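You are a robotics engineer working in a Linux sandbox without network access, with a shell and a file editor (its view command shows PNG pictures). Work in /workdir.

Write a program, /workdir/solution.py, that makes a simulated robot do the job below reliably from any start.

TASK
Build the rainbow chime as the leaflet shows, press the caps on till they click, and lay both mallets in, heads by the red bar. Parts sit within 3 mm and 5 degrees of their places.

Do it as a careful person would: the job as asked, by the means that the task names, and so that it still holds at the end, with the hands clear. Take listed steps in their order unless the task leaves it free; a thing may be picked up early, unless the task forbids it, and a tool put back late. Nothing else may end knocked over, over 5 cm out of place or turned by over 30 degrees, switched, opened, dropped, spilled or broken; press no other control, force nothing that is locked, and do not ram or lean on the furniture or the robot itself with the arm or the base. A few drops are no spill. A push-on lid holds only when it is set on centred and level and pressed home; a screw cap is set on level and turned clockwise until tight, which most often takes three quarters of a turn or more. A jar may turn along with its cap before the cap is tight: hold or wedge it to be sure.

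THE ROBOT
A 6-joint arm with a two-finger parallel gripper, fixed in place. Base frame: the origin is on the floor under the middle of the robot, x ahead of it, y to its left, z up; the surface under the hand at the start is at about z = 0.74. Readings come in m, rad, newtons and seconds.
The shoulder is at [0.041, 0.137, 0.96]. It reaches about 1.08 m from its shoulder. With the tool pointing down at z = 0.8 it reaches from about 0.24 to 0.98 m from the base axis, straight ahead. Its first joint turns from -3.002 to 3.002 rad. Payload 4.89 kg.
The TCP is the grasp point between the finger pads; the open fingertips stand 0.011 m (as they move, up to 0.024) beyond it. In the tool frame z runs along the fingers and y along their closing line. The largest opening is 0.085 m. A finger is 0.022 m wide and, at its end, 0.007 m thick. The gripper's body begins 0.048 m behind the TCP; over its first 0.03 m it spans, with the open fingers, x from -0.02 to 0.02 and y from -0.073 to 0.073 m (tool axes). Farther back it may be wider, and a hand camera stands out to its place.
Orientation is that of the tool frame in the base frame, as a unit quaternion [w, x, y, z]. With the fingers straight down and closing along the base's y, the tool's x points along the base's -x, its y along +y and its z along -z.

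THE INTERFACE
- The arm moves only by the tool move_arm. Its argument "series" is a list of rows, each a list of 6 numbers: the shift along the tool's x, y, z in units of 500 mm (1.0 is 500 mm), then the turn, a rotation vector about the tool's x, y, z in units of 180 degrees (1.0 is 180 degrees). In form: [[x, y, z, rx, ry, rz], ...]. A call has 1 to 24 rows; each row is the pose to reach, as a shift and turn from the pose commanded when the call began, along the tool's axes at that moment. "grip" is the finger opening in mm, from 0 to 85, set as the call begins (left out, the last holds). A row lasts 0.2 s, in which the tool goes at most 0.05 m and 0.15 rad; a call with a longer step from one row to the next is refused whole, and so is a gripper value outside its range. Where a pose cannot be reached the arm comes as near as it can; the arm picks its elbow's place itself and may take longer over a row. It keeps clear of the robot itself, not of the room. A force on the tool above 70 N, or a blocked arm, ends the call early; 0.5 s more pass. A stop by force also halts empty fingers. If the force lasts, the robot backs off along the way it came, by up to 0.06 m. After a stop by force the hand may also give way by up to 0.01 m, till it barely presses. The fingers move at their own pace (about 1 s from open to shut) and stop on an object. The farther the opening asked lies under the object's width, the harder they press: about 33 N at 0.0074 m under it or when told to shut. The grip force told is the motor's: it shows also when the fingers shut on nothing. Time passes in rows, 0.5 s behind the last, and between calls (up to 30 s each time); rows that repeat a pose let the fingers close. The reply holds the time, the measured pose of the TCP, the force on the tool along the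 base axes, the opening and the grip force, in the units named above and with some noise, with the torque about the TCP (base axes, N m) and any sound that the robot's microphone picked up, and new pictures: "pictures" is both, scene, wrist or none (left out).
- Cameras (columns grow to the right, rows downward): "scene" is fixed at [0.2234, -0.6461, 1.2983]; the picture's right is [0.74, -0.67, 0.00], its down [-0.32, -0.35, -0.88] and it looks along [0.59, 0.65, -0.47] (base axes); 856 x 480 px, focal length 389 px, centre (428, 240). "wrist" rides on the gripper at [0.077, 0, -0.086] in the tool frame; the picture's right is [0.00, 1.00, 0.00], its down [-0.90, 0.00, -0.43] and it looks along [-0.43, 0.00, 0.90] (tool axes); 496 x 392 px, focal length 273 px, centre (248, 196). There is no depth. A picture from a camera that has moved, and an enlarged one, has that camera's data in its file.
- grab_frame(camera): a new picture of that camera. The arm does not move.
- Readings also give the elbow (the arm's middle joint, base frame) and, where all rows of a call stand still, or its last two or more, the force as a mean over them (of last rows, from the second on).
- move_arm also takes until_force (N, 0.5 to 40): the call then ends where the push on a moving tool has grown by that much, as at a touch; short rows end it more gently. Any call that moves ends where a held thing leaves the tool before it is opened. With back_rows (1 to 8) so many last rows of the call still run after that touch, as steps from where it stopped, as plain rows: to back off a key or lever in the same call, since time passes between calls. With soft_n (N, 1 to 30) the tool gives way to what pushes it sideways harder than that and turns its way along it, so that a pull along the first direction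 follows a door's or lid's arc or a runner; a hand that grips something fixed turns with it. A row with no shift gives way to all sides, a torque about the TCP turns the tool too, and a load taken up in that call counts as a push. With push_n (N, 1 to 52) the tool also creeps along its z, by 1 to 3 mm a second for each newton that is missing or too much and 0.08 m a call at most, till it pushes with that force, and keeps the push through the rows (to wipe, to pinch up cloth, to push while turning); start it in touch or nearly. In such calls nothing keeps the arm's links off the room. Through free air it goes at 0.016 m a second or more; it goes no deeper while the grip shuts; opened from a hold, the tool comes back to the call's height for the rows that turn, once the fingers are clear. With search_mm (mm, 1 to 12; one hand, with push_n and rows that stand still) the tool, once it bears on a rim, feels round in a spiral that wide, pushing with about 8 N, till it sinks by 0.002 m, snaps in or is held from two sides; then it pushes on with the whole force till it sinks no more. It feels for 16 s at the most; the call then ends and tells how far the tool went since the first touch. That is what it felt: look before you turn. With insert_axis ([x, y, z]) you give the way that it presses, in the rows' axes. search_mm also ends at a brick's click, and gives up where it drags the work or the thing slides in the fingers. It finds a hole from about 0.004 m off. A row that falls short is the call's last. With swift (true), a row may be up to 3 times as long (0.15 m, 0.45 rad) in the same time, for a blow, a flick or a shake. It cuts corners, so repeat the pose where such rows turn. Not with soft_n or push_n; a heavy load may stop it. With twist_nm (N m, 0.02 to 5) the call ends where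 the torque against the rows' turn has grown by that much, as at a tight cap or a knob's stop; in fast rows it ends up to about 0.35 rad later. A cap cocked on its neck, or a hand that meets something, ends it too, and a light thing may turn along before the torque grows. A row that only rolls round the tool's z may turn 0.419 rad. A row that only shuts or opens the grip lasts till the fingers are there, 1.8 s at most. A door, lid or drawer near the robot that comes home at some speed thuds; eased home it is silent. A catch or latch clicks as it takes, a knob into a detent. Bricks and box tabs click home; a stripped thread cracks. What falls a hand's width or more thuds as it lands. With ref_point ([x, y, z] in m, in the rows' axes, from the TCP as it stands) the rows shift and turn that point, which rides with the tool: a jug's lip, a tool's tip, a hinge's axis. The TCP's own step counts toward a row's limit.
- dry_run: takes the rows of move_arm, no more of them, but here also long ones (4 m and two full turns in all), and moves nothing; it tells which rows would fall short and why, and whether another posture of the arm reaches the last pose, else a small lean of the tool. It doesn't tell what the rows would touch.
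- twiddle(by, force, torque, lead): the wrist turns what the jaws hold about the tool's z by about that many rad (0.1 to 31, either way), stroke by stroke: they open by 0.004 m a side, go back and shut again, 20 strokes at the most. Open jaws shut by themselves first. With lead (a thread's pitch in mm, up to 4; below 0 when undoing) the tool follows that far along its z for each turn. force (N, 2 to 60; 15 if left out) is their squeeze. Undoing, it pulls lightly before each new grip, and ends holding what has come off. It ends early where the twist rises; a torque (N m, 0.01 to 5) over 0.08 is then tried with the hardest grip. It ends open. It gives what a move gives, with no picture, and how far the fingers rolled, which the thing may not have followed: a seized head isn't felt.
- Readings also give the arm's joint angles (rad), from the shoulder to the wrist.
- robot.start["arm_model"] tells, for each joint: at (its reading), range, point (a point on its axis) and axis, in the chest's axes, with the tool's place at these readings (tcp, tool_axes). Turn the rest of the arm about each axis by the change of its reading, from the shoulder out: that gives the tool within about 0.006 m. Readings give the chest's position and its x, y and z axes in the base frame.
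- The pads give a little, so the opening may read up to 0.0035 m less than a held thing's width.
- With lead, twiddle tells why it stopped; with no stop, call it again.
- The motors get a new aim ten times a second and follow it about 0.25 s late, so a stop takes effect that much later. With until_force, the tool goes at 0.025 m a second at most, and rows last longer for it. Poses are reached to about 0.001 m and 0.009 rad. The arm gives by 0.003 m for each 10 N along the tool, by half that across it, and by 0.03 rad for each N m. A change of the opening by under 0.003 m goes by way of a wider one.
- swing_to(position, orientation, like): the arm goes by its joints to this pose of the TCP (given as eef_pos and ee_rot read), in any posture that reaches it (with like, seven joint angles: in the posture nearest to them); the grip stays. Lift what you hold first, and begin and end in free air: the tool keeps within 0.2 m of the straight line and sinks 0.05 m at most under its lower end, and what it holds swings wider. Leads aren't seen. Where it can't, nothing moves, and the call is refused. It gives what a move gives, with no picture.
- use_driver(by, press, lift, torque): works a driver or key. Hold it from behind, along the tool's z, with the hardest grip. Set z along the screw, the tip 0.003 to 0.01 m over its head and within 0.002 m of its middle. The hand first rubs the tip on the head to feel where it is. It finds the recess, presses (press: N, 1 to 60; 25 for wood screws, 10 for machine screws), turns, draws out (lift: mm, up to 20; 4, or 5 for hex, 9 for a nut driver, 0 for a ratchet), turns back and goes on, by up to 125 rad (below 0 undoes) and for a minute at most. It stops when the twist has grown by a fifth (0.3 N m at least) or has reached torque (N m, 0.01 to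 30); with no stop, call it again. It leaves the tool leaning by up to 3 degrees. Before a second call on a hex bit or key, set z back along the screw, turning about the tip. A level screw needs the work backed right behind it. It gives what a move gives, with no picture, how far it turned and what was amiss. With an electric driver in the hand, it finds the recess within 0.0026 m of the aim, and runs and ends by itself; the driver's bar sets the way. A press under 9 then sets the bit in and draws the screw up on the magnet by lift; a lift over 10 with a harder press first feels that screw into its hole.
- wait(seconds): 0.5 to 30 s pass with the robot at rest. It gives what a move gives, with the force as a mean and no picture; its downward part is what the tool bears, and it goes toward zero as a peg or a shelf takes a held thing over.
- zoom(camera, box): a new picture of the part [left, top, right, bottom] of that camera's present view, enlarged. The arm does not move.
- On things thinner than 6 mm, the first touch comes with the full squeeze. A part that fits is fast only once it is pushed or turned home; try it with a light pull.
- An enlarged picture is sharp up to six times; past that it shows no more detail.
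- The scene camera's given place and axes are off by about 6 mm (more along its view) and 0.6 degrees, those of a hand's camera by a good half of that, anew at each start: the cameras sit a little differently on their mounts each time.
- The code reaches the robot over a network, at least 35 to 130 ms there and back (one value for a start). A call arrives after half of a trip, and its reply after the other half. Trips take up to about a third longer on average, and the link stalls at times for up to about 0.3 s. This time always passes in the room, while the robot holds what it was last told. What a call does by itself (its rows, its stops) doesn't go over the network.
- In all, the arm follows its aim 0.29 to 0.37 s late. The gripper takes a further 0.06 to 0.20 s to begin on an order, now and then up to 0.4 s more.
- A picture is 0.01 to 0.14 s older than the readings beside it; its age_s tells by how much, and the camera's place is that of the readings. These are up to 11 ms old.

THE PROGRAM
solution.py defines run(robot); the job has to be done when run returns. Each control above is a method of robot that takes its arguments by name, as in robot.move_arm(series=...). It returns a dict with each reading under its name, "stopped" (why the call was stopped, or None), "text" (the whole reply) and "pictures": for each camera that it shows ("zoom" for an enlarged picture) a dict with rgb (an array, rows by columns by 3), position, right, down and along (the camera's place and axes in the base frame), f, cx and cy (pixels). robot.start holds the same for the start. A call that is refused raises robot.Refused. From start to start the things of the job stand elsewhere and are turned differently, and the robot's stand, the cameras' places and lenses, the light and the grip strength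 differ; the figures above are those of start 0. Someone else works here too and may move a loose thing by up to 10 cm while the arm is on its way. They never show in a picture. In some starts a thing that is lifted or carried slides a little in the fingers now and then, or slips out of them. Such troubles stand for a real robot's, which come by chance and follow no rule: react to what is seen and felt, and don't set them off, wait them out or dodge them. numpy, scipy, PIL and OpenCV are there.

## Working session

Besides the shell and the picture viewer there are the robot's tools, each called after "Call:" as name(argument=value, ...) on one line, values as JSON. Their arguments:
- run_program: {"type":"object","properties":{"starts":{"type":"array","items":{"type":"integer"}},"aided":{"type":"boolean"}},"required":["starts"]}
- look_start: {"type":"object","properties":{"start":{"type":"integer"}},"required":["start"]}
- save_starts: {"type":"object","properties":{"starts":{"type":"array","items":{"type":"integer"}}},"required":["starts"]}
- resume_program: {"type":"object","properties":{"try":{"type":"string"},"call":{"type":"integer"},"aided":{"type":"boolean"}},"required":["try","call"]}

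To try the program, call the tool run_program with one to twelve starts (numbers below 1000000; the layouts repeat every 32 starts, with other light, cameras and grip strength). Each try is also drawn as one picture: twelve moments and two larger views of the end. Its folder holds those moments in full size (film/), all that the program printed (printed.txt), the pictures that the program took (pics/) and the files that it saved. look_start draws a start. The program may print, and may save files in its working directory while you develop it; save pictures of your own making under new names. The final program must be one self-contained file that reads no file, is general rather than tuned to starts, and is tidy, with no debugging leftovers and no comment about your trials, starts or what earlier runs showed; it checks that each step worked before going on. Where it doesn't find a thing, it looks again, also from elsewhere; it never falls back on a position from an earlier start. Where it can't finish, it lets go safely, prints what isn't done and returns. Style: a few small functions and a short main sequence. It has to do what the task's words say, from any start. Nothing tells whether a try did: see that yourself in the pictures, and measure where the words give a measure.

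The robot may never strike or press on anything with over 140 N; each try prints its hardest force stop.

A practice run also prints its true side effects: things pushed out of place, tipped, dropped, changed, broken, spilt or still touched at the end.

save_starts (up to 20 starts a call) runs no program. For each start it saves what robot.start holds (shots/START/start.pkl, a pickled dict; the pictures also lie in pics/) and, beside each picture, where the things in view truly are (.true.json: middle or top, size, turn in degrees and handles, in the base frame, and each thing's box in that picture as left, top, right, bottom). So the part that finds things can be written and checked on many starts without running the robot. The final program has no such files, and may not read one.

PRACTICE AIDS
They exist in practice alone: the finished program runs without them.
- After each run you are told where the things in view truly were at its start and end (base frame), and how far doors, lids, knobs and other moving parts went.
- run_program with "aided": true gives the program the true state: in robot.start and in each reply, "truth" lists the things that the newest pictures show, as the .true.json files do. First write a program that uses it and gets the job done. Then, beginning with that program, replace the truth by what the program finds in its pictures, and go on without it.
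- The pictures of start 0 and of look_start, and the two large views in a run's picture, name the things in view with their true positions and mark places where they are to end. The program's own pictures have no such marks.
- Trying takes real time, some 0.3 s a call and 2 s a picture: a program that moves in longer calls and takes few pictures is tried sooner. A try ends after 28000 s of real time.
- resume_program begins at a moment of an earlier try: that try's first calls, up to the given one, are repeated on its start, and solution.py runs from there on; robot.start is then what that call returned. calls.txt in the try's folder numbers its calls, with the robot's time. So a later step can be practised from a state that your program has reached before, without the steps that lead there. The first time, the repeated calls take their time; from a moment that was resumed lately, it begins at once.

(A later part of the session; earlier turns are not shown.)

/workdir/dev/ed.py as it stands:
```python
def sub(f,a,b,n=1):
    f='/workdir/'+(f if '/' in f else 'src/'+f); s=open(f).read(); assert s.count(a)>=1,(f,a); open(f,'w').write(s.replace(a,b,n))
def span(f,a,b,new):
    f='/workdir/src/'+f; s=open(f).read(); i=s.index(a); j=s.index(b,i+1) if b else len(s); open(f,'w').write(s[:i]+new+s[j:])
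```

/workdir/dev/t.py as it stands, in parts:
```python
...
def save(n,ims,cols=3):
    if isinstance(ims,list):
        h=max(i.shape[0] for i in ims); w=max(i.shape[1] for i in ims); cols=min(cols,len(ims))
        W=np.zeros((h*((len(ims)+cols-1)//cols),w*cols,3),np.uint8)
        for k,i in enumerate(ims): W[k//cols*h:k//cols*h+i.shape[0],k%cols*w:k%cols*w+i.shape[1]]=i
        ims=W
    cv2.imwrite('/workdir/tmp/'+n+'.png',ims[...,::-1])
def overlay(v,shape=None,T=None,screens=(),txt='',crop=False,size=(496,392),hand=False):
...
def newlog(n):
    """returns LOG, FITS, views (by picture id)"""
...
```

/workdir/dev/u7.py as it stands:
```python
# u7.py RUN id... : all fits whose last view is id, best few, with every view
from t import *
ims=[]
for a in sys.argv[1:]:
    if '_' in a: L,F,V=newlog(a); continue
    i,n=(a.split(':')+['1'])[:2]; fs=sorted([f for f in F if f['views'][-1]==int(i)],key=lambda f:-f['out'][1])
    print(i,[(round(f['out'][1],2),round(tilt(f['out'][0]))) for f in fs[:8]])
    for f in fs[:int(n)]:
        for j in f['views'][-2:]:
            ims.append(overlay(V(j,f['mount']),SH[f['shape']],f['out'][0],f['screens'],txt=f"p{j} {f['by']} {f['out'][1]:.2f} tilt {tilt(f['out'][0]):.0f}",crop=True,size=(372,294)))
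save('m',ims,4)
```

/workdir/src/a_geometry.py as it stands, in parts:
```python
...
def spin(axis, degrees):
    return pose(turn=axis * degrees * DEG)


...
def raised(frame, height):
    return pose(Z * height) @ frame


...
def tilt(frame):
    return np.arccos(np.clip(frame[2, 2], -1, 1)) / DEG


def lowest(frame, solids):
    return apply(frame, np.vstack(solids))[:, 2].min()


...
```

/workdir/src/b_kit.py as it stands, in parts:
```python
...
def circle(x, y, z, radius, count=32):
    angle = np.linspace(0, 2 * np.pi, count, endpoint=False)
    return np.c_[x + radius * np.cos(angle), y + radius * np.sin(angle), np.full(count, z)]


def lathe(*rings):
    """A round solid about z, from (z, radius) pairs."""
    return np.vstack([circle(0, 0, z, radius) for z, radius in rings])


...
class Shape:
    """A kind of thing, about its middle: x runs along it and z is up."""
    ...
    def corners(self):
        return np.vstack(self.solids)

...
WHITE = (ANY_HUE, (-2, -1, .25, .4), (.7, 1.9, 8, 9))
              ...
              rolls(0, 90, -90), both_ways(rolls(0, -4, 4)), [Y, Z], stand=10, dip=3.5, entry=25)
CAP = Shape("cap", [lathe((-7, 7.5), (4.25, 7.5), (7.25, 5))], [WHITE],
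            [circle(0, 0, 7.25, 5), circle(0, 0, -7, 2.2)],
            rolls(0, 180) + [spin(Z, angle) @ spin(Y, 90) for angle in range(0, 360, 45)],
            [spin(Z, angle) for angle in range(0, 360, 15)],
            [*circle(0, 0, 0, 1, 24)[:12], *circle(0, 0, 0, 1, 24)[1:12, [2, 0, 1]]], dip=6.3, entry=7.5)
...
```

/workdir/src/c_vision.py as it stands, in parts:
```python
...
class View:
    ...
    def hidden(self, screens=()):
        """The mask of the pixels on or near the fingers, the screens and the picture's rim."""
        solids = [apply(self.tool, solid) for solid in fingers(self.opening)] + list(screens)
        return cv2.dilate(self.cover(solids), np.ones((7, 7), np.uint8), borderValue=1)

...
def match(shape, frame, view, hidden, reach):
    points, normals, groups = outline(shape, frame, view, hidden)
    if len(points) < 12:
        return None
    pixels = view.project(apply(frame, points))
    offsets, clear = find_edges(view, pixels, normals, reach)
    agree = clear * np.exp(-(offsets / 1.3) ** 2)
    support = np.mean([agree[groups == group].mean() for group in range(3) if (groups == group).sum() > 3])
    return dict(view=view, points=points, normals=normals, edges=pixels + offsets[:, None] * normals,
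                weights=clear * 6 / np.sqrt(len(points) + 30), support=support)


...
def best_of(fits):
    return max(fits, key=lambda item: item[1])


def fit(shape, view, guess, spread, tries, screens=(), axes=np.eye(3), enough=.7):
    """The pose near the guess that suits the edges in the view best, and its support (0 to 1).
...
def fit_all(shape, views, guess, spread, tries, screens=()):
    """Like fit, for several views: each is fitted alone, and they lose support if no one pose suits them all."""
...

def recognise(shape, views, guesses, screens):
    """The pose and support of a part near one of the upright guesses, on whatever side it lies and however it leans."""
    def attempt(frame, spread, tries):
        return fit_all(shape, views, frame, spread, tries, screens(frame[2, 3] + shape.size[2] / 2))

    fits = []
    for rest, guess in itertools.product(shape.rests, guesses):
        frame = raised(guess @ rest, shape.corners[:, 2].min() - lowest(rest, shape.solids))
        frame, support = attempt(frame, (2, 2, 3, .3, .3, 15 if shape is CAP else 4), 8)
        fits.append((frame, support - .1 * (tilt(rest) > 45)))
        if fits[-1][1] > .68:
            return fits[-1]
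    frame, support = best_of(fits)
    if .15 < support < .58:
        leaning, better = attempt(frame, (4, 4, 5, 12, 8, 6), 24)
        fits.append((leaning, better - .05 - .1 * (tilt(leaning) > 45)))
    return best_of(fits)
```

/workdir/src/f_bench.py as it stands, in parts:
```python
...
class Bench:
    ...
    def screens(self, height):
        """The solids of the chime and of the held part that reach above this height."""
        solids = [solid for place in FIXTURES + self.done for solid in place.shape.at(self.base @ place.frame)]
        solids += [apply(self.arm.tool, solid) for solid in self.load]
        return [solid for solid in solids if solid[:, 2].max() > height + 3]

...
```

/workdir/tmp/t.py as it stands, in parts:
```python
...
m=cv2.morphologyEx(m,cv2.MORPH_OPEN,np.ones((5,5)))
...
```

Call:
run_program(starts=[35,36], aided=true)

```text
start 35: the program ran to its end; ended at 751 s after 575 calls; force stops 0; side effects: none; picture: runs/012_start35/film.png
truly, at the start (base frame, m): chime base middle [0.725, 0.091, 0.769], turned -89.0 degrees; cork strip middle [0.684, -0.113, 0.754], turned 1.0 degrees; cork strip middle [0.685, -0.16, 0.754], turned 1.0 degrees; red chime bar middle [0.775, 0.4, 0.754], turned -97.0 degrees; orange chime bar middle [0.626, 0.418, 0.754], turned -97.0 degrees; yellow chime bar middle [0.874, 0.389, 0.754], turned -97.0 degrees; green chime bar middle [0.676, 0.412, 0.754], turned -97.0 degrees; teal chime bar middle [0.576, 0.423, 0.754], turned -97.0 degrees; blue chime bar middle [0.825, 0.395, 0.754], turned -97.0 degrees; purple chime bar middle [0.725, 0.406, 0.754], turned -97.0 degrees; mallet cradle middle [0.514, -0.178, 0.754], turned -175.0 degrees; mallet cradle middle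 [0.637, -0.279, 0.754], turned -121.0 degrees; chime mallet middle [0.496, 0.104, 0.764], turned -98.0 degrees; chime mallet middle [0.532, 0.099, 0.764], turned -98.0 degrees; pin cap middle [0.871, -0.076, 0.747], turned 119.0 degrees; pin cap middle [0.874, -0.188, 0.747], turned 67.0 degrees
truly, at the end (base frame, m): chime base middle [0.725, 0.091, 0.769], turned -89.0 degrees; cork strip middle [0.684, -0.113, 0.754], turned 1.0 degrees; cork strip middle [0.685, -0.16, 0.754], turned 1.0 degrees; red chime bar middle [0.775, 0.4, 0.754], turned -97.0 degrees; orange chime bar middle [0.626, 0.418, 0.754], turned -97.0 degrees; yellow chime bar middle [0.874, 0.389, 0.754], turned -97.0 degrees; green chime bar middle [0.676, 0.412, 0.754], turned -97.0 degrees; teal chime bar middle [0.576, 0.423, 0.754], turned -97.0 degrees; blue chime bar middle [0.825, 0.395, 0.754], turned -97.0 degrees; purple chime bar middle [0.725, 0.406, 0.754], turned -97.0 degrees; mallet cradle middle [0.65, 0.154, 0.764], turned -89.0 degrees; mallet cradle middle [0.652, 0.025, 0.764], turned -89.0 degrees; chime mallet middle [0.496, 0.104, 0.764], turned -98.0 degrees; chime mallet middle [0.532, 0.099, 0.764], turned -98.0 degrees; pin cap middle [0.798, 0.051, 0.797], turned 81.0 degrees; pin cap middle [0.796, -0.033, 0.797], turned -83.0 degrees
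troubles 12 calls 576

start 36: the program ran to its end; ended at 1110 s after 825 calls; force stops 0; side effects: none; picture: runs/012_start36/film.png
truly, at the start (base frame, m): chime base middle [0.721, 0.092, 0.769], turned -80.0 degrees; cork strip middle [0.676, -0.125, 0.754], turned 6.0 degrees; cork strip middle [0.68, -0.172, 0.754], turned 6.0 degrees; red chime bar middle [0.719, 0.399, 0.754], turned -90.0 degrees; orange chime bar middle [0.569, 0.399, 0.754], turned -90.0 degrees; yellow chime bar middle [0.819, 0.399, 0.754], turned -90.0 degrees; green chime bar middle [0.619, 0.399, 0.754], turned -90.0 degrees; teal chime bar middle [0.519, 0.399, 0.754], turned -90.0 degrees; blue chime bar middle [0.769, 0.399, 0.754], turned -90.0 degrees; purple chime bar middle [0.669, 0.399, 0.754], turned -90.0 degrees; mallet cradle middle [0.601, -0.357, 0.754], turned 55.0 degrees; mallet cradle middle [0.506, -0.271, 0.754], turned -160.0 degrees; chime mallet middle [0.484, 0.127, 0.764], turned -88.0 degrees; chime mallet middle [0.521, 0.128, 0.764], turned -88.0 degrees; pin cap middle [0.883, -0.146, 0.747], turned -56.0 degrees; pin cap middle [0.959, -0.299, 0.747], turned 148.0 degrees
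truly, at the end (base frame, m): chime base middle [0.721, 0.092, 0.769], turned -80.0 degrees; cork strip middle [0.674, -0.125, 0.754], turned 6.0 degrees; cork strip middle [0.678, -0.181, 0.754], turned 12.0 degrees; red chime bar middle [0.719, 0.399, 0.754], turned -90.0 degrees; orange chime bar middle [0.569, 0.399, 0.754], turned -90.0 degrees; yellow chime bar middle [0.819, 0.399, 0.754], turned -90.0 degrees; green chime bar middle [0.619, 0.399, 0.754], turned -90.0 degrees; teal chime bar middle [0.519, 0.399, 0.754], turned -90.0 degrees; blue chime bar middle [0.769, 0.399, 0.754], turned -90.0 degrees; purple chime bar middle [0.669, 0.399, 0.754], turned -90.0 degrees; mallet cradle middle [0.659, 0.016, 0.764], turned -80.0 degrees; mallet cradle middle [0.637, 0.143, 0.764], turned -80.0 degrees; chime mallet middle [0.484, 0.127, 0.764], turned -88.0 degrees; chime mallet middle [0.521, 0.128, 0.764], turned -88.0 degrees; pin cap middle [0.799, 0.063, 0.797], turned -91.0 degrees; pin cap middle [0.804, 0.021, 0.797], turned -54.0 degrees
troubles 15 calls 826
```

```bash
cd /workdir; ls -la runs/012*/log.pkl; for s in 35 36; do echo == $s; sed 's/  */ /g' runs/012_start$s/notes.txt | grep -E " (inspect|DROP|FAILED|park|blocked|CRASH|STOP) |plan cap False" | grep -v "it sank" | awk '$4!="inspect" || $NF>.3' | awk '{ if($4=="DROP") print $3,"DROP"; else if ($4=="park") print $3,"park tilt",$NF; else {$1="";$2=""; print}}' | sed 's/\[ /[/g; s/^ *//' | cut -c1-90 | tr '\n' '|'; echo; done
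```

```text
-rw-r--r-- 1 agent agent 13381546 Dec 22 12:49 runs/012_start35/log.pkl
-rw-r--r-- 1 agent agent 23731332 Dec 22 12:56 runs/012_start36/log.pkl
== 35
p22 inspect cap [598.1 -226.5 747.6 -0.3 -0.1 1.2] 0.8|p24 DROP|p30 inspect cap [650.5 -114.2 765.3 -0.1 0. -0.4] 0.83|p38 inspect cap [716.1 -271.1 747.8 -0.4 -0.2 -2.9] 0.78|p41 DROP|p50 inspect cap [711.7 -224.7 747.6 -10.1 89.5 156.8] 0.58|p50 plan cap False [700.9 -222.2 765.8 0.1 -45. -13.2] [-0. -1. -0.] 6.9 12.7|p51 park tilt 20|p55 inspect cap [538.7 285.5 747.4 -0.1 -0. -0.3] 0.8|p63 inspect cap [751.4 -388.5 747.8 -0.3 0. 2.3] 0.79|p66 DROP|p75 inspect cap [760.1 -257.5 747.9 -0.3 -0.2 -3. ] 0.8|p83 inspect cap [791.4 -348.6 747.1 -0.3 -0.1 4.5] 0.78|p86 DROP|p92 inspect cap [799.1 -333.8 747.4 -0.3 -0.1 3.6] 0.78|p101 inspect cap [870.7 -75.9 747.2 -0.2 -0.1 -7.3] 0.81|p104 DROP|p110 inspect cap [866.3 -130.2 747.5 -0.2 -0.2 0.9] 0.81|p118 inspect cap [874.8 -188. 746.6 -0.1 0. 1.1] 0.79|p120 DROP|p124 inspect cap [857.6 -161.5 748.8 46. 89.9 -166.6] 0.64|p124 plan cap False [849.9 -156.6 770.3 -0.1 -40. -32.6] [-0. -1. -0.] 6.5 13.5|p125 park tilt 26|p129 inspect cap [538.7 285.1 747.3 -0. -0.1 -1. ] 0.8|p137 inspect cap [972.8 -155.1 748.6 -0.2 0.2 -3.2] 0.81|p139 DROP|p143 inspect cap [939.8 -91.2 751.8 -172.3 89. -81.6] 0.31|p152 inspect cap [1009.5 -101.9 746.8 179.5 89.3 -91.5] 0.31|p164 inspect cap [922.9 -311.5 747.6 -0.2 -0.1 8.2] 0.77|p182 inspect cradle [513.8 -177.6 753.6 0.3 -0.4 94.9] 0.71|p184 DROP|p188 inspect cradle [503.4 -129.2 753.3 0.2 -0.6 142.6] 0.72|p196 inspect cradle [636.7 -278.7 753.1 0.3 -0.5 149.2] 0.7|p198 DROP|p202 inspect cradle [640.7 -264.4 745.3 89.5 0. 168.3] 0.52|p203 park tilt 9|p207 inspect cradle [534.3 -326.5 753.6 0.2 0. 29.9] 0.68|
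== 36
p22 inspect cap [642.7 -224.9 747.4 -0.3 -0.2 -2.2] 0.8|p24 DROP|p28 inspect cap [670.7 -131. 765.9 -0.2 -0.1 0.7] 0.78|p41 inspect cap [700.9 -302.5 746.9 -0.3 -0.1 4.7] 0.79|p43 DROP|p52 inspect cap [719.7 -227. 748.3 11.1 89.1 82.7] 0.48|p52 plan cap False [722.6 -218.4 768.2 0.2 40. 71.8] [0. 1. 0.] 6.0 13.4|p53 park tilt 25|p57 inspect cap [596.3 -254.2 747.7 -176.9 89.8 -137.1] 0.59|p57 plan cap False [603.3 -248.4 767.6 -0. 40. 39.9] [0. 1. 0.] 6.1 13.5|p58 park tilt 26|p62 inspect cap [558.9 -38. 747.7 -0.2 -0.1 0.9] 0.77|p70 inspect cap [773.3 -278.3 747.8 -0.2 -0.2 -1.3] 0.8|p72 DROP|p76 inspect cap [760.2 -131.3 779.1 -1.5 89.6 -176.5] 0.31|p81 inspect cap [776.2 -188. 747. 179.2 89.9 132.6] 0.52|p81 plan cap False [783.3 -195.5 768.9 0. 35. -46.5] [0. 1. 0.] 9.0 18.2|p82 park tilt 25|p86 inspect cap [557.8 -39. 747.5 -0.2 -0.2 1.8] 0.76|p94 inspect cap [817.1 -257.2 746.7 -0.1 -0. -2.1] 0.81|p96 DROP|p105 inspect cap [812.8 -218.1 748.2 106.6 89.9 -37.4] 0.31|p113 inspect cap [753.6 -102.7 750.7 123.4 76.4 -143. ] 0.35|p127 inspect cap [851.3 -230.6 747.7 -0.2 -0.1 -3.9] 0.81|p135 inspect cap [883.2 -145.5 747.6 0.1 -0.1 -6.3] 0.79|p137 DROP|p143 inspect cap [920.2 -111.9 748.1 10.9 89.7 -143.9] 0.67|p143 plan cap False [910.1 -116.6 766.3 -0.1 -45. 25.2] [-0. -1. -0.] 6.8 12.7|p144 park tilt 21|p148 inspect cap [532.4 -37.2 747.3 -0.2 -0.1 1.8] 0.77|p156 inspect cap [958.7 -299. 748. 0.1 0. 0.5] 0.82|p158 DROP|p164 inspect cap [934.5 -343.5 746.6 2.8 87.7 81.2] 0.64|p164 plan cap False [928.5 -341.3 770.2 15. -5.8 -103.8] [-0.26 -0.97 -0. ] 5.9 18.3|p165 park tilt 27|p169 inspect cap [632.6 -292.6 748.4 -0.4 -0.1 -2.3] 0.78|p190 inspect cap [753.3 -101.9 751.3 173. 88.1 -92.7] 0.32|p196 inspect cap [509. 168.5 731.4 88.4 81.2 89.5] 0.42|p196 plan cap False|p200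 inspect cap [502.1 179. 766. 70.7 87.5 -19.2] 0.35|p205 inspect cap [502.6 60.5 773.7 -176.5 88. -85.9] 0.35|p209 inspect cap [502.3 179.7 765.6 -175.7 89.7 95.2] 0.33|p213 inspect cap [506.1 59.8 762.4 -176.5 89.3 -85.6] 0.39|p222 inspect cap [812.6 -218.1 749. 148.1 89.9 3.3] 0.31|p230 inspect cap [756.2 -104.5 739.7 -157.9 71. -64.1] 0.33|p241 inspect cap [505.1 60.9 765.3 -107. 73.4 74.2] 0.39|p263 inspect cap [752.8 -101.6 751.5 173.3 88.8 -92.3] 0.32|p267 FAILED no loose cap was found|p281 inspect cradle [505.7 -271.4 753.6 0.1 -0.2 109.6] 0.75|p283 DROP|p287 inspect cradle [518.8 -223.6 753.4 0.1 -0.2 119.4] 0.72|p295 inspect cradle [601. -356.7 753.3 0.5 -0.6 144.3] 0.68|p297 DROP|p301 inspect cradle [612.4 -319.4 745.8 -90. 0.3 156.9] 0.61|p302 park tilt 0|p306 inspect cradle [721.6 -260.7 753.1 0.3 0.3 29.7] 0.73|p309 STOP stopped in row 1: the held thing left the tool; the commanded pose is now the me|p313 inspect cradle [671.4 -20.3 771.5 -0. 0.4 9. ] 0.69|
```

```bash
cd /workdir/dev && python u7.py 012_start36 105:1 52:1 81:1 196:1 012_start35 143:1 202:1 | sed 's/np.float64//g'
```

```text
105 [((0.41), 90), ((0.38), 89), ((0.35), 106), ((0.31), 89), ((0.27), 89), ((0.27), 91), ((0.26), 89), ((0.26), 91)]
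52 [((0.58), 89), ((0.58), 89), ((0.58), 89), ((0.57), 89), ((0.47), 91), ((0.4), 91), ((0.36), 91), ((0.34), 90)]
81 [((0.64), 48), ((0.62), 90), ((0.61), 90), ((0.59), 92), ((0.42), 90), ((0.41), 90), ((0.39), 91), ((0.39), 89)]
196 [((0.57), 90), ((0.39), 91), ((0.39), 90), ((0.37), 90), ((0.36), 89), ((0.36), 90), ((0.32), 90), ((0.27), 90)]
143 [((0.43), 83), ((0.41), 91), ((0.36), 90), ((0.36), 90), ((0.26), 91), ((0.23), 90), ((0.2), 180), ((0.19), 90)]
202 [((0.62), 89), ((0.62), 89), ((0.62), 89), ((0.58), 89), ((0.47), 90), ((0.46), 180), ((0.46), 90), ((0.45), 90)]
```

View /workdir/tmp/m.png

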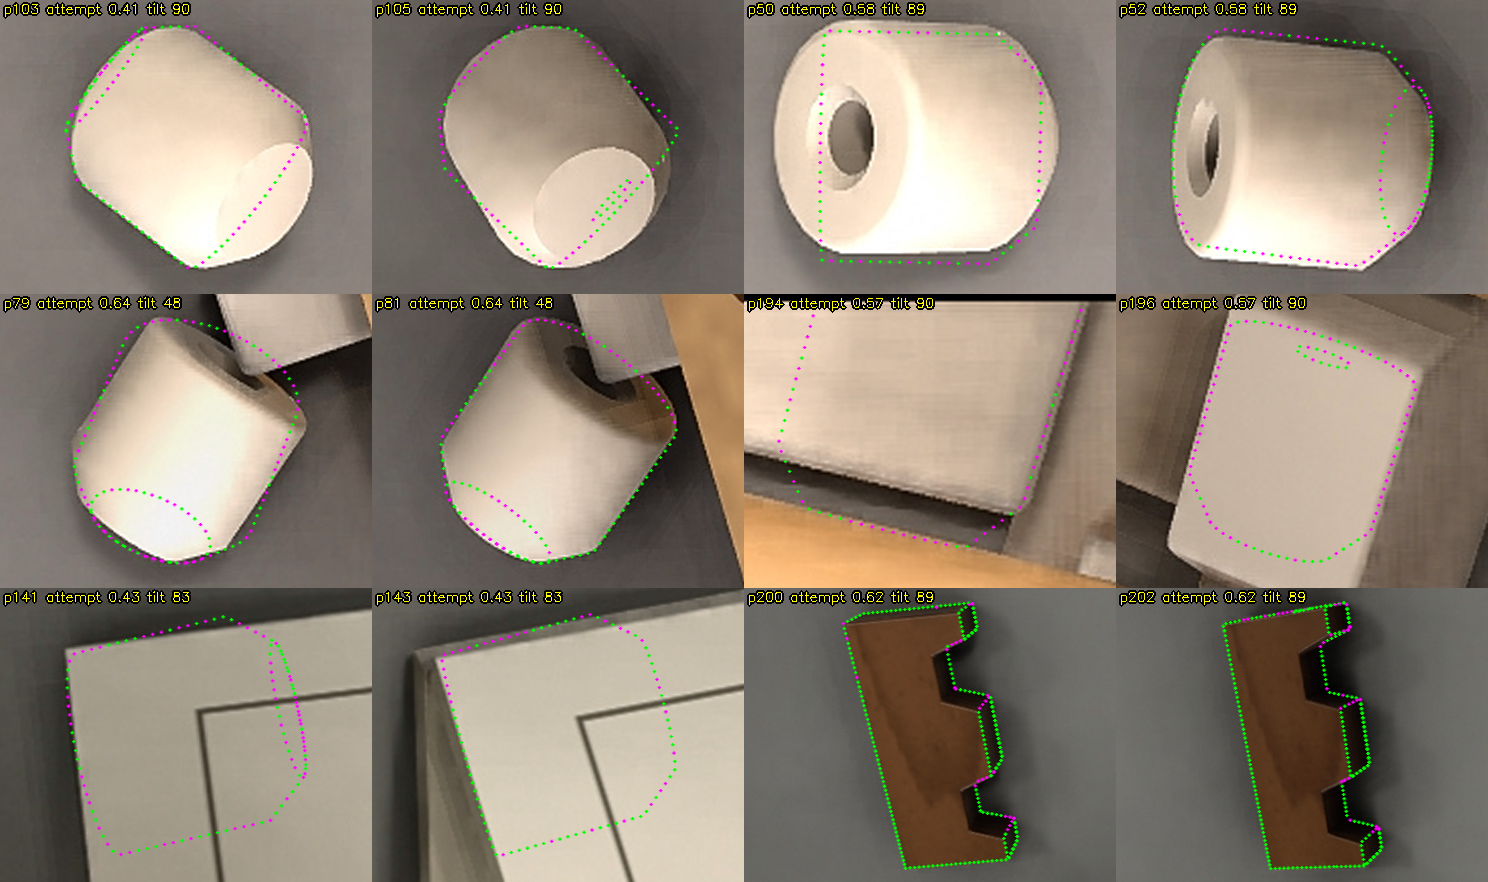

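```bash
cd /workdir/dev && python - <<'E'
from ed import *
sub('b_kit.py','lathe((-7, 7.5), (4.25, 7.5), (7.25, 5))','lathe((-7.2, 6.7), (-6.4, 7.5), (4.25, 7.5), (7.25, 5))')
sub('b_kit.py','circle(0, 0, -7, 2.2)]','circle(0, 0, -7.2, 3.4), circle(0, 0, -6.2, 2.4)]')
sub('b_kit.py','[spin(Z, angle) @ spin(Y, 90) for angle in range(0, 360, 45)]','[spin(Z, angle) @ spin(Y, tip) for angle in range(0, 360, 45) for tip in (45, 90, 130)]')
sub('c_vision.py','''    return dict(view=view,''','''    sides = np.where(groups < 2, np.arctan2(*normals.T) // (np.pi / 3), 9)
    weakest = min([1] + [agree[sides == side].mean() for side in range(-3, 3) if (sides == side).sum() > 3])
    return dict(view=view, weakest=weakest,''')
span('c_vision.py','def recognise(',None,'''def recognise(shape, views, guesses, screens):
    """The pose and support of a part near one of the upright guesses, on whatever side it lies and however it leans."""
    level, loose, fits = (2, 2, 3, .3, .3, 4), (3, 3, 4, 10, 10, 10), []
    for guess in guesses:
        fits.append(fit_all(shape, views, guess, level, 8, screens(guess)))
        if fits[-1][1] > .68:
            return fits[-1]
    rough = [fit(shape, views[-1], raised(guess @ rest, shape.corners[:, 2].min() - lowest(rest, shape.solids)), loose,
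                 max(4, 40 // len(shape.rests)), screens(guess)) for guess in guesses[:2] for rest in shape.rests]
    for frame, _ in sorted(rough, key=lambda item: -item[1])[:4]:
        frame, support = fit_all(shape, views, frame, loose, 10, screens(frame))
        fits.append((frame, support - .05 - .05 * (tilt(frame) > 30)))
    return best_of(fits)
''')
E
cat > v5.py <<'E'
from t import *
ims=[]
for run in sys.argv[1:]:
    L,F,V=newlog(run); G={}
    for f in F:
        if f['by'] in('attempt',) and f['shape']=='cap':
            g=G.setdefault(tuple(f['views']),[])
            if tilt(f['guess'])<.01: g.append(f)
    for ids,fs in G.items():
        if fs[-1]['out'][1]>.68: continue
        f=fs[0]; vs=[V(i,f['mount']) for i in ids]
        t0=time.time(); fr,s=recognise(CAP,vs,[f['guess'] for f in fs],lambda h:f['screens']); t0=time.time()-t0
        own=[fit(CAP,v,fr,(1,1,1,3,3,3),2,f['screens'])[0] for v in vs]
        ms=[match(CAP,o,v,v.hidden(f['screens']),5) for o,v in zip(own,vs)]
        ws=[round(float(m['weakest']),2) if m else 0 for m in ms]
        if s>.27: ims.append(overlay(vs[-1],CAP,own[-1],crop=True,size=(186,147),txt=f'{ids[-1]} {s:.2f} {tilt(fr):.0f}')); cv2.putText(ims[-1],str(ws),(3,140),0,.45,(255,0,0),1)
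        print(ids[-1],round(s,2),ws,round(t0),end=' | ')
save('m',ims,8)
E
python v5.py 012_start35 012_start36
```

```text
45 0.18 [0.06, 0.09] 3 | 50 0.57 [0.01, 0.61] 3 | 70 0.31 [0.16, 0.12] 3 | 124 0.6 [0.14, 0.0] 3 | 143 0.32 [0.03, 0.06] 2 | 148 0.25 [0.06, 0.12] 3 | 152 0.37 [0.07, 0.09] 3 | 156 0.21 [0.03, 0.05] 3 | 36 0.23 [0.06, 0.08] 3 | 47 0.31 [0.07, 0.02] 2 | 52 0.59 [0.54, 0.01] 3 | 57 0.55 [0.2, 0.01] 3 | 76 0.25 [0.08, 0.1] 3 | 81 0.5 [0.26, 0.1] 3 | 100 0.19 [0.24, 0.12] 3 | 105 0.63 [0.02, 0.35] 3 | 109 0.26 [0.05, 0.06] 3 | 113 0.35 [0.09, 0.21] 3 | 119 0.23 [0.09, 0.05] 3 | 123 0.27 [0.05, 0.11] 3 | 143 0.62 [0.01, 0.02] 2 | 164 0.63 [0.76, 0.0] 3 | 177 0.62 [0.03, 0.26] 3 | 182 0.63 [0.04, 0.37] 3 | 186 0.26 [0.0, 0.09] 3 | 190 0.35 [0.07, 0.05] 3 | 196 0.31 [0.1, 0.07] 3 | 200 0.27 [0.08, 0.07] 3 | 205 0.27 [0.01, 0.04] 3 | 209 0.28 [0.07, 0.05] 3 | 213 0.44 [0.67, 0.12] 3 | 217 0.63 [0.1, 0.38] 2 | 222 0.62 [0.05, 0.46] 3 | 226 0.25 [0.04, 0.07] 3 | 230 0.29 [0.1, 0.23] 3 | 237 0.24 [0.04, 0.06] 3 | 241 0.37 [0.05, 0.08] 3 | 254 0.62 [0.03, 0.32] 2 | 259 0.62 [0.12, 0.42] 2 | 263 0.4 [0.08, 0.11] 3 | 267 0.31 [0.07, 0.07] 3 | 
```

View /workdir/tmp/m.png

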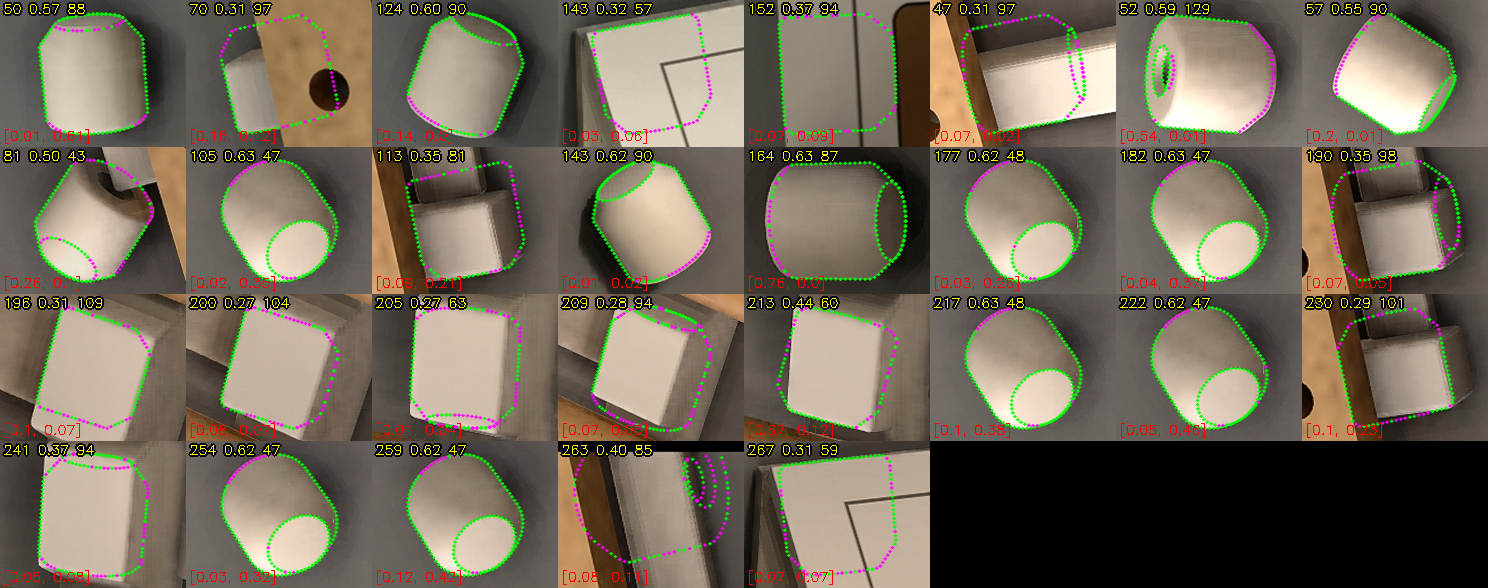

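```bash
cd /workdir/dev && cat > v6.py <<'E'
from t import *
items=[]
for run,idl in (('012_start35',(50,124,22,75)),('012_start36',(52,57,105,143,164,41))):
    L,F,V=newlog(run)
    for i in idl:
        fs=[f for f in F if f['by']=='attempt' and f['views'][-1]==i and tilt(f['guess'])<.01]
        vs=[V(j,fs[0]['mount']) for j in fs[0]['views']]
        fr,s=recognise(CAP,vs,[f['guess'] for f in fs],lambda h:[])
        items+=[[v,fr] for v in vs]
def make(p):
    zb,c,zs,zt,rt,r=p
    return Shape('cap',[lathe((zb,r-c),(zb+c,r),(zs,r),(zt,rt))],[WHITE],[circle(0,0,zt,rt)]+[circle(0,0,zb,3.4),circle(0,0,zb+1,2.4)])
def score(p,keep=False):
    sh=make(p); out=[]
    for it in items:
        fr,s=fit(sh,it[0],it[1],(1,1,1.5,3,3,3),2,enough=1); out.append(s)
        if keep: it[1]=fr
    return np.array(out)
p=np.array([-7.2,.8,4.25,7.25,5,7.5]); best=score(p,True).mean(); print(best)
for d in (.3,.3,.15,.1):
    for k in (0,1,2,4):
        for sg in (1,-1):
            q=p.copy(); q[k]+=sg*d; s=score(q).mean()
            if s>best: best,p=s,q; score(p,True); break
    print(p,round(best,3))
print(score(p))
sh=make(p); save('m',[overlay(v,sh,fr,crop=True,size=(186,147)) for v,fr in items],7)
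E
python v6.py
```

```text
0.7084327629600142
[-7.5   0.5   4.25  7.25  5.    7.5 ] 0.782
[-7.5   0.5   4.25  7.25  5.    7.5 ] 0.782
[-7.65  0.65  4.25  7.25  5.    7.5 ] 0.793
[-7.65  0.65  4.25  7.25  5.    7.5 ] 0.793
[0.85 0.86 0.85 0.85 0.83 0.77 0.83 0.76 0.83 0.79 0.64 0.87 0.83 0.82 0.88 0.88 0.52 0.64 0.76 0.8 ]
```

View /workdir/tmp/m.png

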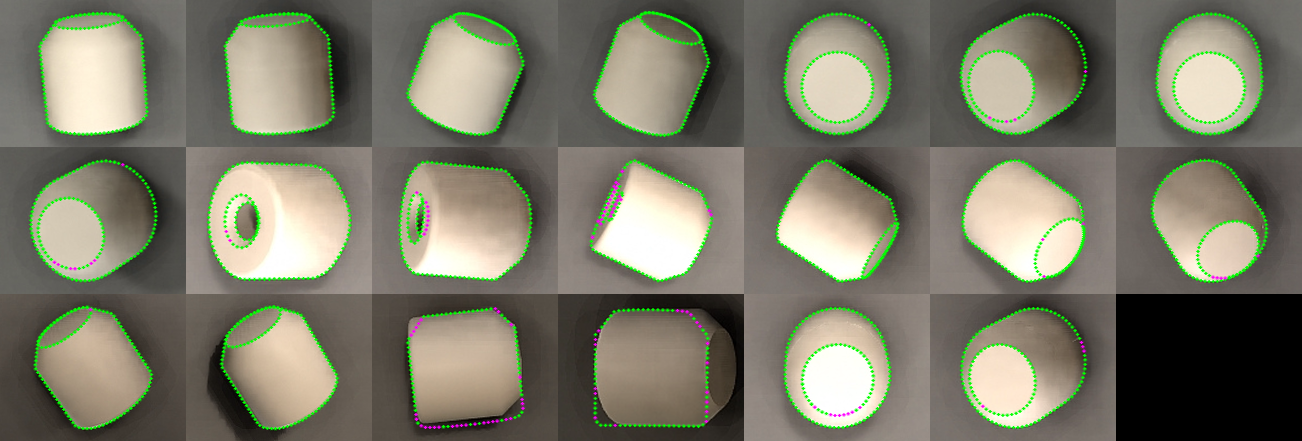

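```bash
cd /workdir; ls; wc -l src/*.py; cat src/a_geometry.py src/b_kit.py
```

```text
dev
pics
runs
shots
solution.py
src
start0
tmp
   60 src/a_geometry.py
  141 src/b_kit.py
  258 src/c_vision.py
  131 src/d_arm.py
   86 src/e_plan.py
  242 src/f_bench.py
  235 src/g_job.py
 1153 total
"""Builds the rainbow chime by the wrist camera and the force sensor. Lengths are in mm."""
import itertools
from dataclasses import dataclass, field
from functools import cached_property

import cv2
import numpy as np
from numpy.linalg import inv, norm
from scipy.ndimage import gaussian_filter1d
from scipy.spatial.transform import Rotation

DEG = np.pi / 180
X, Y, Z = np.eye(3)
RANDOM = np.random.default_rng(0)


# ---------------------------------------------------------------- poses (4 x 4 matrices)

def pose(xyz=(0, 0, 0), turn=(0, 0, 0)):
    out = np.eye(4)
    out[:3, :3] = cv2.Rodrigues(np.array(turn, float))[0]
    out[:3, 3] = xyz
    return out


def spin(axis, degrees):
    return pose(turn=axis * degrees * DEG)


def apply(frame, points):
    return points @ frame[:3, :3].T + frame[:3, 3]


def raised(frame, height):
    return pose(Z * height) @ frame


def gap(a, b):
    """Shift and rotation vector that lead from a to b, in a's axes."""
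    step = inv(a) @ b
    return np.r_[step[:3, 3], Rotation.from_matrix(step[:3, :3]).as_rotvec()]


def nudged(frame, step, axes=np.eye(3)):
    """The frame shifted and turned about its own origin by a 6-vector given in these axes."""
    out = pose(turn=axes @ step[3:]) @ frame
    out[:3, 3] = frame[:3, 3] + axes @ step[:3]
    return out


def tilt(frame):
    return np.arccos(np.clip(frame[2, 2], -1, 1)) / DEG


def lowest(frame, solids):
    return apply(frame, np.vstack(solids))[:, 2].min()


def unit(vectors):
    return vectors / (norm(vectors, axis=-1, keepdims=True) + 1e-9)


# ---------------------------------------------------------------- the kit and the hand

def box(xs, ys, zs):
    return np.array(list(itertools.product(xs, ys, zs)), float)


def circle(x, y, z, radius, count=32):
    angle = np.linspace(0, 2 * np.pi, count, endpoint=False)
    return np.c_[x + radius * np.cos(angle), y + radius * np.sin(angle), np.full(count, z)]


def lathe(*rings):
    """A round solid about z, from (z, radius) pairs."""
    return np.vstack([circle(0, 0, z, radius) for z, radius in rings])


def pin_offset(note):
    return 33.6 - 1.8333 * note


def rolls(*angles):
    return [spin(X, angle) for angle in angles]


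def both_ways(turns):
    return [spin(Z, angle) @ turn for angle in (0, 180) for turn in turns]


@dataclass(eq=False)
class Shape:
    """A kind of thing, about its middle: x runs along it and z is up."""
    name: str
    solids: list                                 # convex pieces, each a set of corners
    colours: list                                # (hue, saturation, value), each the four corners of a ramp
    marks: list = field(default_factory=list)    # outlines on its upper and lower faces
    rests: list = field(default_factory=list)    # turns in which it may come to lie, upright first
    turns: list = field(default_factory=list)    # turns in which it fills its place just as well
    jaws: list = field(default_factory=list)     # lines along which the fingers may close on it
    stand: float = 0                             # its usual height over the table
    grip: float = 0                              # where along x it is held
    dip: float = 0                               # how far under its middle the fingertips reach at most
    entry: float = 0                             # how far it sinks from the first touch to its seat

    @cached_property
    def corners(self):
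        return np.vstack(self.solids)

    @cached_property
    def size(self):
        return np.ptp(self.corners, axis=0)

    def at(self, frame):
        return [apply(frame, solid) for solid in self.solids]


@dataclass(eq=False)
class Place:
    """Where a thing belongs, in the base's frame."""
    shape: Shape
    frame: np.ndarray


def bar(note, colour, hue, spread):
    half = 60.5 - 3.333 * note
    paint = ((hue - spread - 6, hue - spread, hue + spread, hue + spread + 6), (.2, .45, 2, 3), (.2, .4, 8, 9))
    return Shape(colour + " bar", [box((-half, half), (-12.45, 12.45), (-3.85, 3.85))], [paint],
                 [circle(side * pin_offset(note), 0, 4, 2.9) for side in (-1, 1)],
                 rolls(0, 90, -90), both_ways(rolls(0)), [Y, Z], stand=10, dip=5.5, entry=17)


def rectangle(xs, ys, z):
    return box(xs, ys, [z])[[0, 1, 3, 2]]


NOTES = range(-3, 4)
ANY_HUE = (-99, -98, 400, 401)
PALE_WOOD = ((20, 26, 40, 46), (.15, .3, .55, .7), (.4, .8, 8, 9))
DARK_WOOD = ((2, 10, 26, 31), (.2, .35, 2, 3), (.05, .15, 1.1, 1.4))
COLOURED = (ANY_HUE, (.25, .4, 2, 3), (.1, .2, 8, 9))
WHITE = (ANY_HUE, (-2, -1, .25, .4), (.7, 1.9, 8, 9))
BLACK = (ANY_HUE, (-2, -1, .25, .4), (-2, -1, .5, .7))
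GREY = (ANY_HUE, (-2, -1, .17, .27), (-2, -1, 1.25, 1.5))
TEETH = [((-11.1, 11.1), (-8.5, 8.5)), ((23, 31.8), (25.5, 31.8)), ((-31.8, -23), (-31.8, -25.5))]

BARS = [bar(note, *paint) for note, paint in zip(NOTES, [
    ("red", 0, 9), ("orange", 27, 8), ("yellow", 52, 8), ("green", 120, 25),
    ("teal", 181, 14), ("blue", 223, 14), ("purple", 282, 20)])]
STRIP = Shape("cork strip", [box((-139.9, 139.9), (-8, 8), (-4, 4))], [PALE_WOOD],
              [circle(42 * note, 0, 4, 2.5) for note in NOTES],
              rolls(0, 90, -90), both_ways(rolls(0, -4, 4)), [Y, Z], stand=10, dip=3.5, entry=25)
CAP = Shape("cap", [lathe((-7.2, 6.7), (-6.4, 7.5), (4.25, 7.5), (7.25, 5))], [WHITE],
            [circle(0, 0, 7.25, 5), circle(0, 0, -7.2, 3.4), circle(0, 0, -6.2, 2.4)],
            rolls(0, 180) + [spin(Z, angle) @ spin(Y, tip) for angle in range(0, 360, 45) for tip in (45, 90, 130)],
            [spin(Z, angle) for angle in range(0, 360, 15)],
            [*circle(0, 0, 0, 1, 24)[:12], *circle(0, 0, 0, 1, 24)[1:12, [2, 0, 1]]], dip=6.3, entry=7.5)
CRADLE = Shape("cradle", [box((-31.8, 31.8), (-6.8, 6.8), (-13.75, 5.1))]
               + [np.vstack([box(foot, (-6.8, 6.8), [5.1]), box(top, (-6.8, 6.8), [13.75])]) for foot, top in TEETH],
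               [DARK_WOOD], [rectangle(top, (-6.8, 6.8), 13.75) for _, top in TEETH]
               + [rectangle((-31.8, 31.8), (-6.8, 6.8), -13.75)],
               rolls(0, 90, -90, 180), both_ways(rolls(0)), [Y, X, Z], dip=5.5, entry=8)
MALLET = Shape("mallet", [apply(spin(Y, 90), lathe((-84, 5), (107.2, 5))),
                          apply(pose((-95, 0, 0)), lathe(*circle(0, 0, 0, 12.3, 24)[:13, :2]))],
               [PALE_WOOD, BLACK], [], rolls(0), rolls(*range(-30, 31, 10)), [Y],
               stand=12, grip=-20, dip=10, entry=10)
BASE = Shape("base", [np.vstack([circle(u, v, z, 8.6, 24) for u, v, z in box((-146.1, 146.1), (-146.1, 66.1), [0])])],
             [COLOURED], [circle(42 * note, 0, 0, 8) for note in NOTES]
             + [rectangle((u - 7.45, u + 7.45), (-146.4, -81.6), 0) for u in (-65, 65)], stand=18)
RAIL = Shape("rail", [box((-145, 145), (-9, 9), (-7, 7))], [])
LEAFLET_FOOT = Shape("leaflet", [box((-210, 210), (-15, 15), (0, 1))], [(ANY_HUE, (-2, -1, .3, .45), (1.1, 1.35, 8, 9))])
LEAFLET = Shape("leaflet", [box((-220, 220), (0, 300), (0, 1))], [])
PIN = Shape("pin", [box((-2, 2), (-2, 2), (-17, 0))], [])

# Places in the base's frame: the origin is its green dot, x runs from red to purple and y to the tall pins.
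ROWS = [pose((0, side * 33.6, 0), Z * side * -2.5 * DEG) for side in (1, -1)]
FIXTURES = [Place(BASE, pose())] + [Place(RAIL, raised(row, 7)) for row in ROWS] + [
    Place(PIN, pose((42 * note, side * pin_offset(note), 35 + 4 * side))) for note in NOTES for side in (1, -1)]
STEPS = [[Place(STRIP, raised(row, 18)) for row in ROWS],
         [Place(shape, pose((42 * note, 0, 26), Z * 90 * DEG)) for note, shape in zip(NOTES, BARS)],
         [Place(CAP, pose((42 * note, pin_offset(note), 39))) for note in NOTES],
         [Place(CRADLE, pose((u, -114.1, 5.75), Z * 90 * DEG)) for u in (-65, 65)],
         [Place(MALLET, pose((-7.5, v, 16.2))) for v in (-97, -131)]]

# The rest of the hand, in the tool frame: body, camera, its bracket and the wrist.
BODY = [box((-38, 38), (-45, 45), (-150, -70)), box((58, 100), (-18, 18), (-118, -76)),
        box((0, 80), (-15, 15), (-118, -90)), box((-50, 50), (-50, 50), (-290, -150))]


def fingertip(opening):
    """How far the fingertips stand beyond the TCP."""
    return np.sqrt(57.15 ** 2 - (opening / 2 - 4.9) ** 2) - 33.4


def fingers(opening):
    """The fingers as boxes in the tool frame, from the pads back to the hand's body."""
    y, z = opening / 2, fingertip(opening)
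    one = [box((-11, 11), (y, y + 7), (z - 38, z)), box((-7.5, 7.5), (y + 7, y + 15), (z - 38, z - 12)),
           box((-13, 13), (y + 1, y + 19), (-70, z - 40)), box((-8, 8), (y + 10, min(y + 44, 73)), (-70, z - 39)),
           box((-20, 20), (8, 73), (-80, -48))]
    return one + [solid * (1, -1, 1) for solid in one]
```

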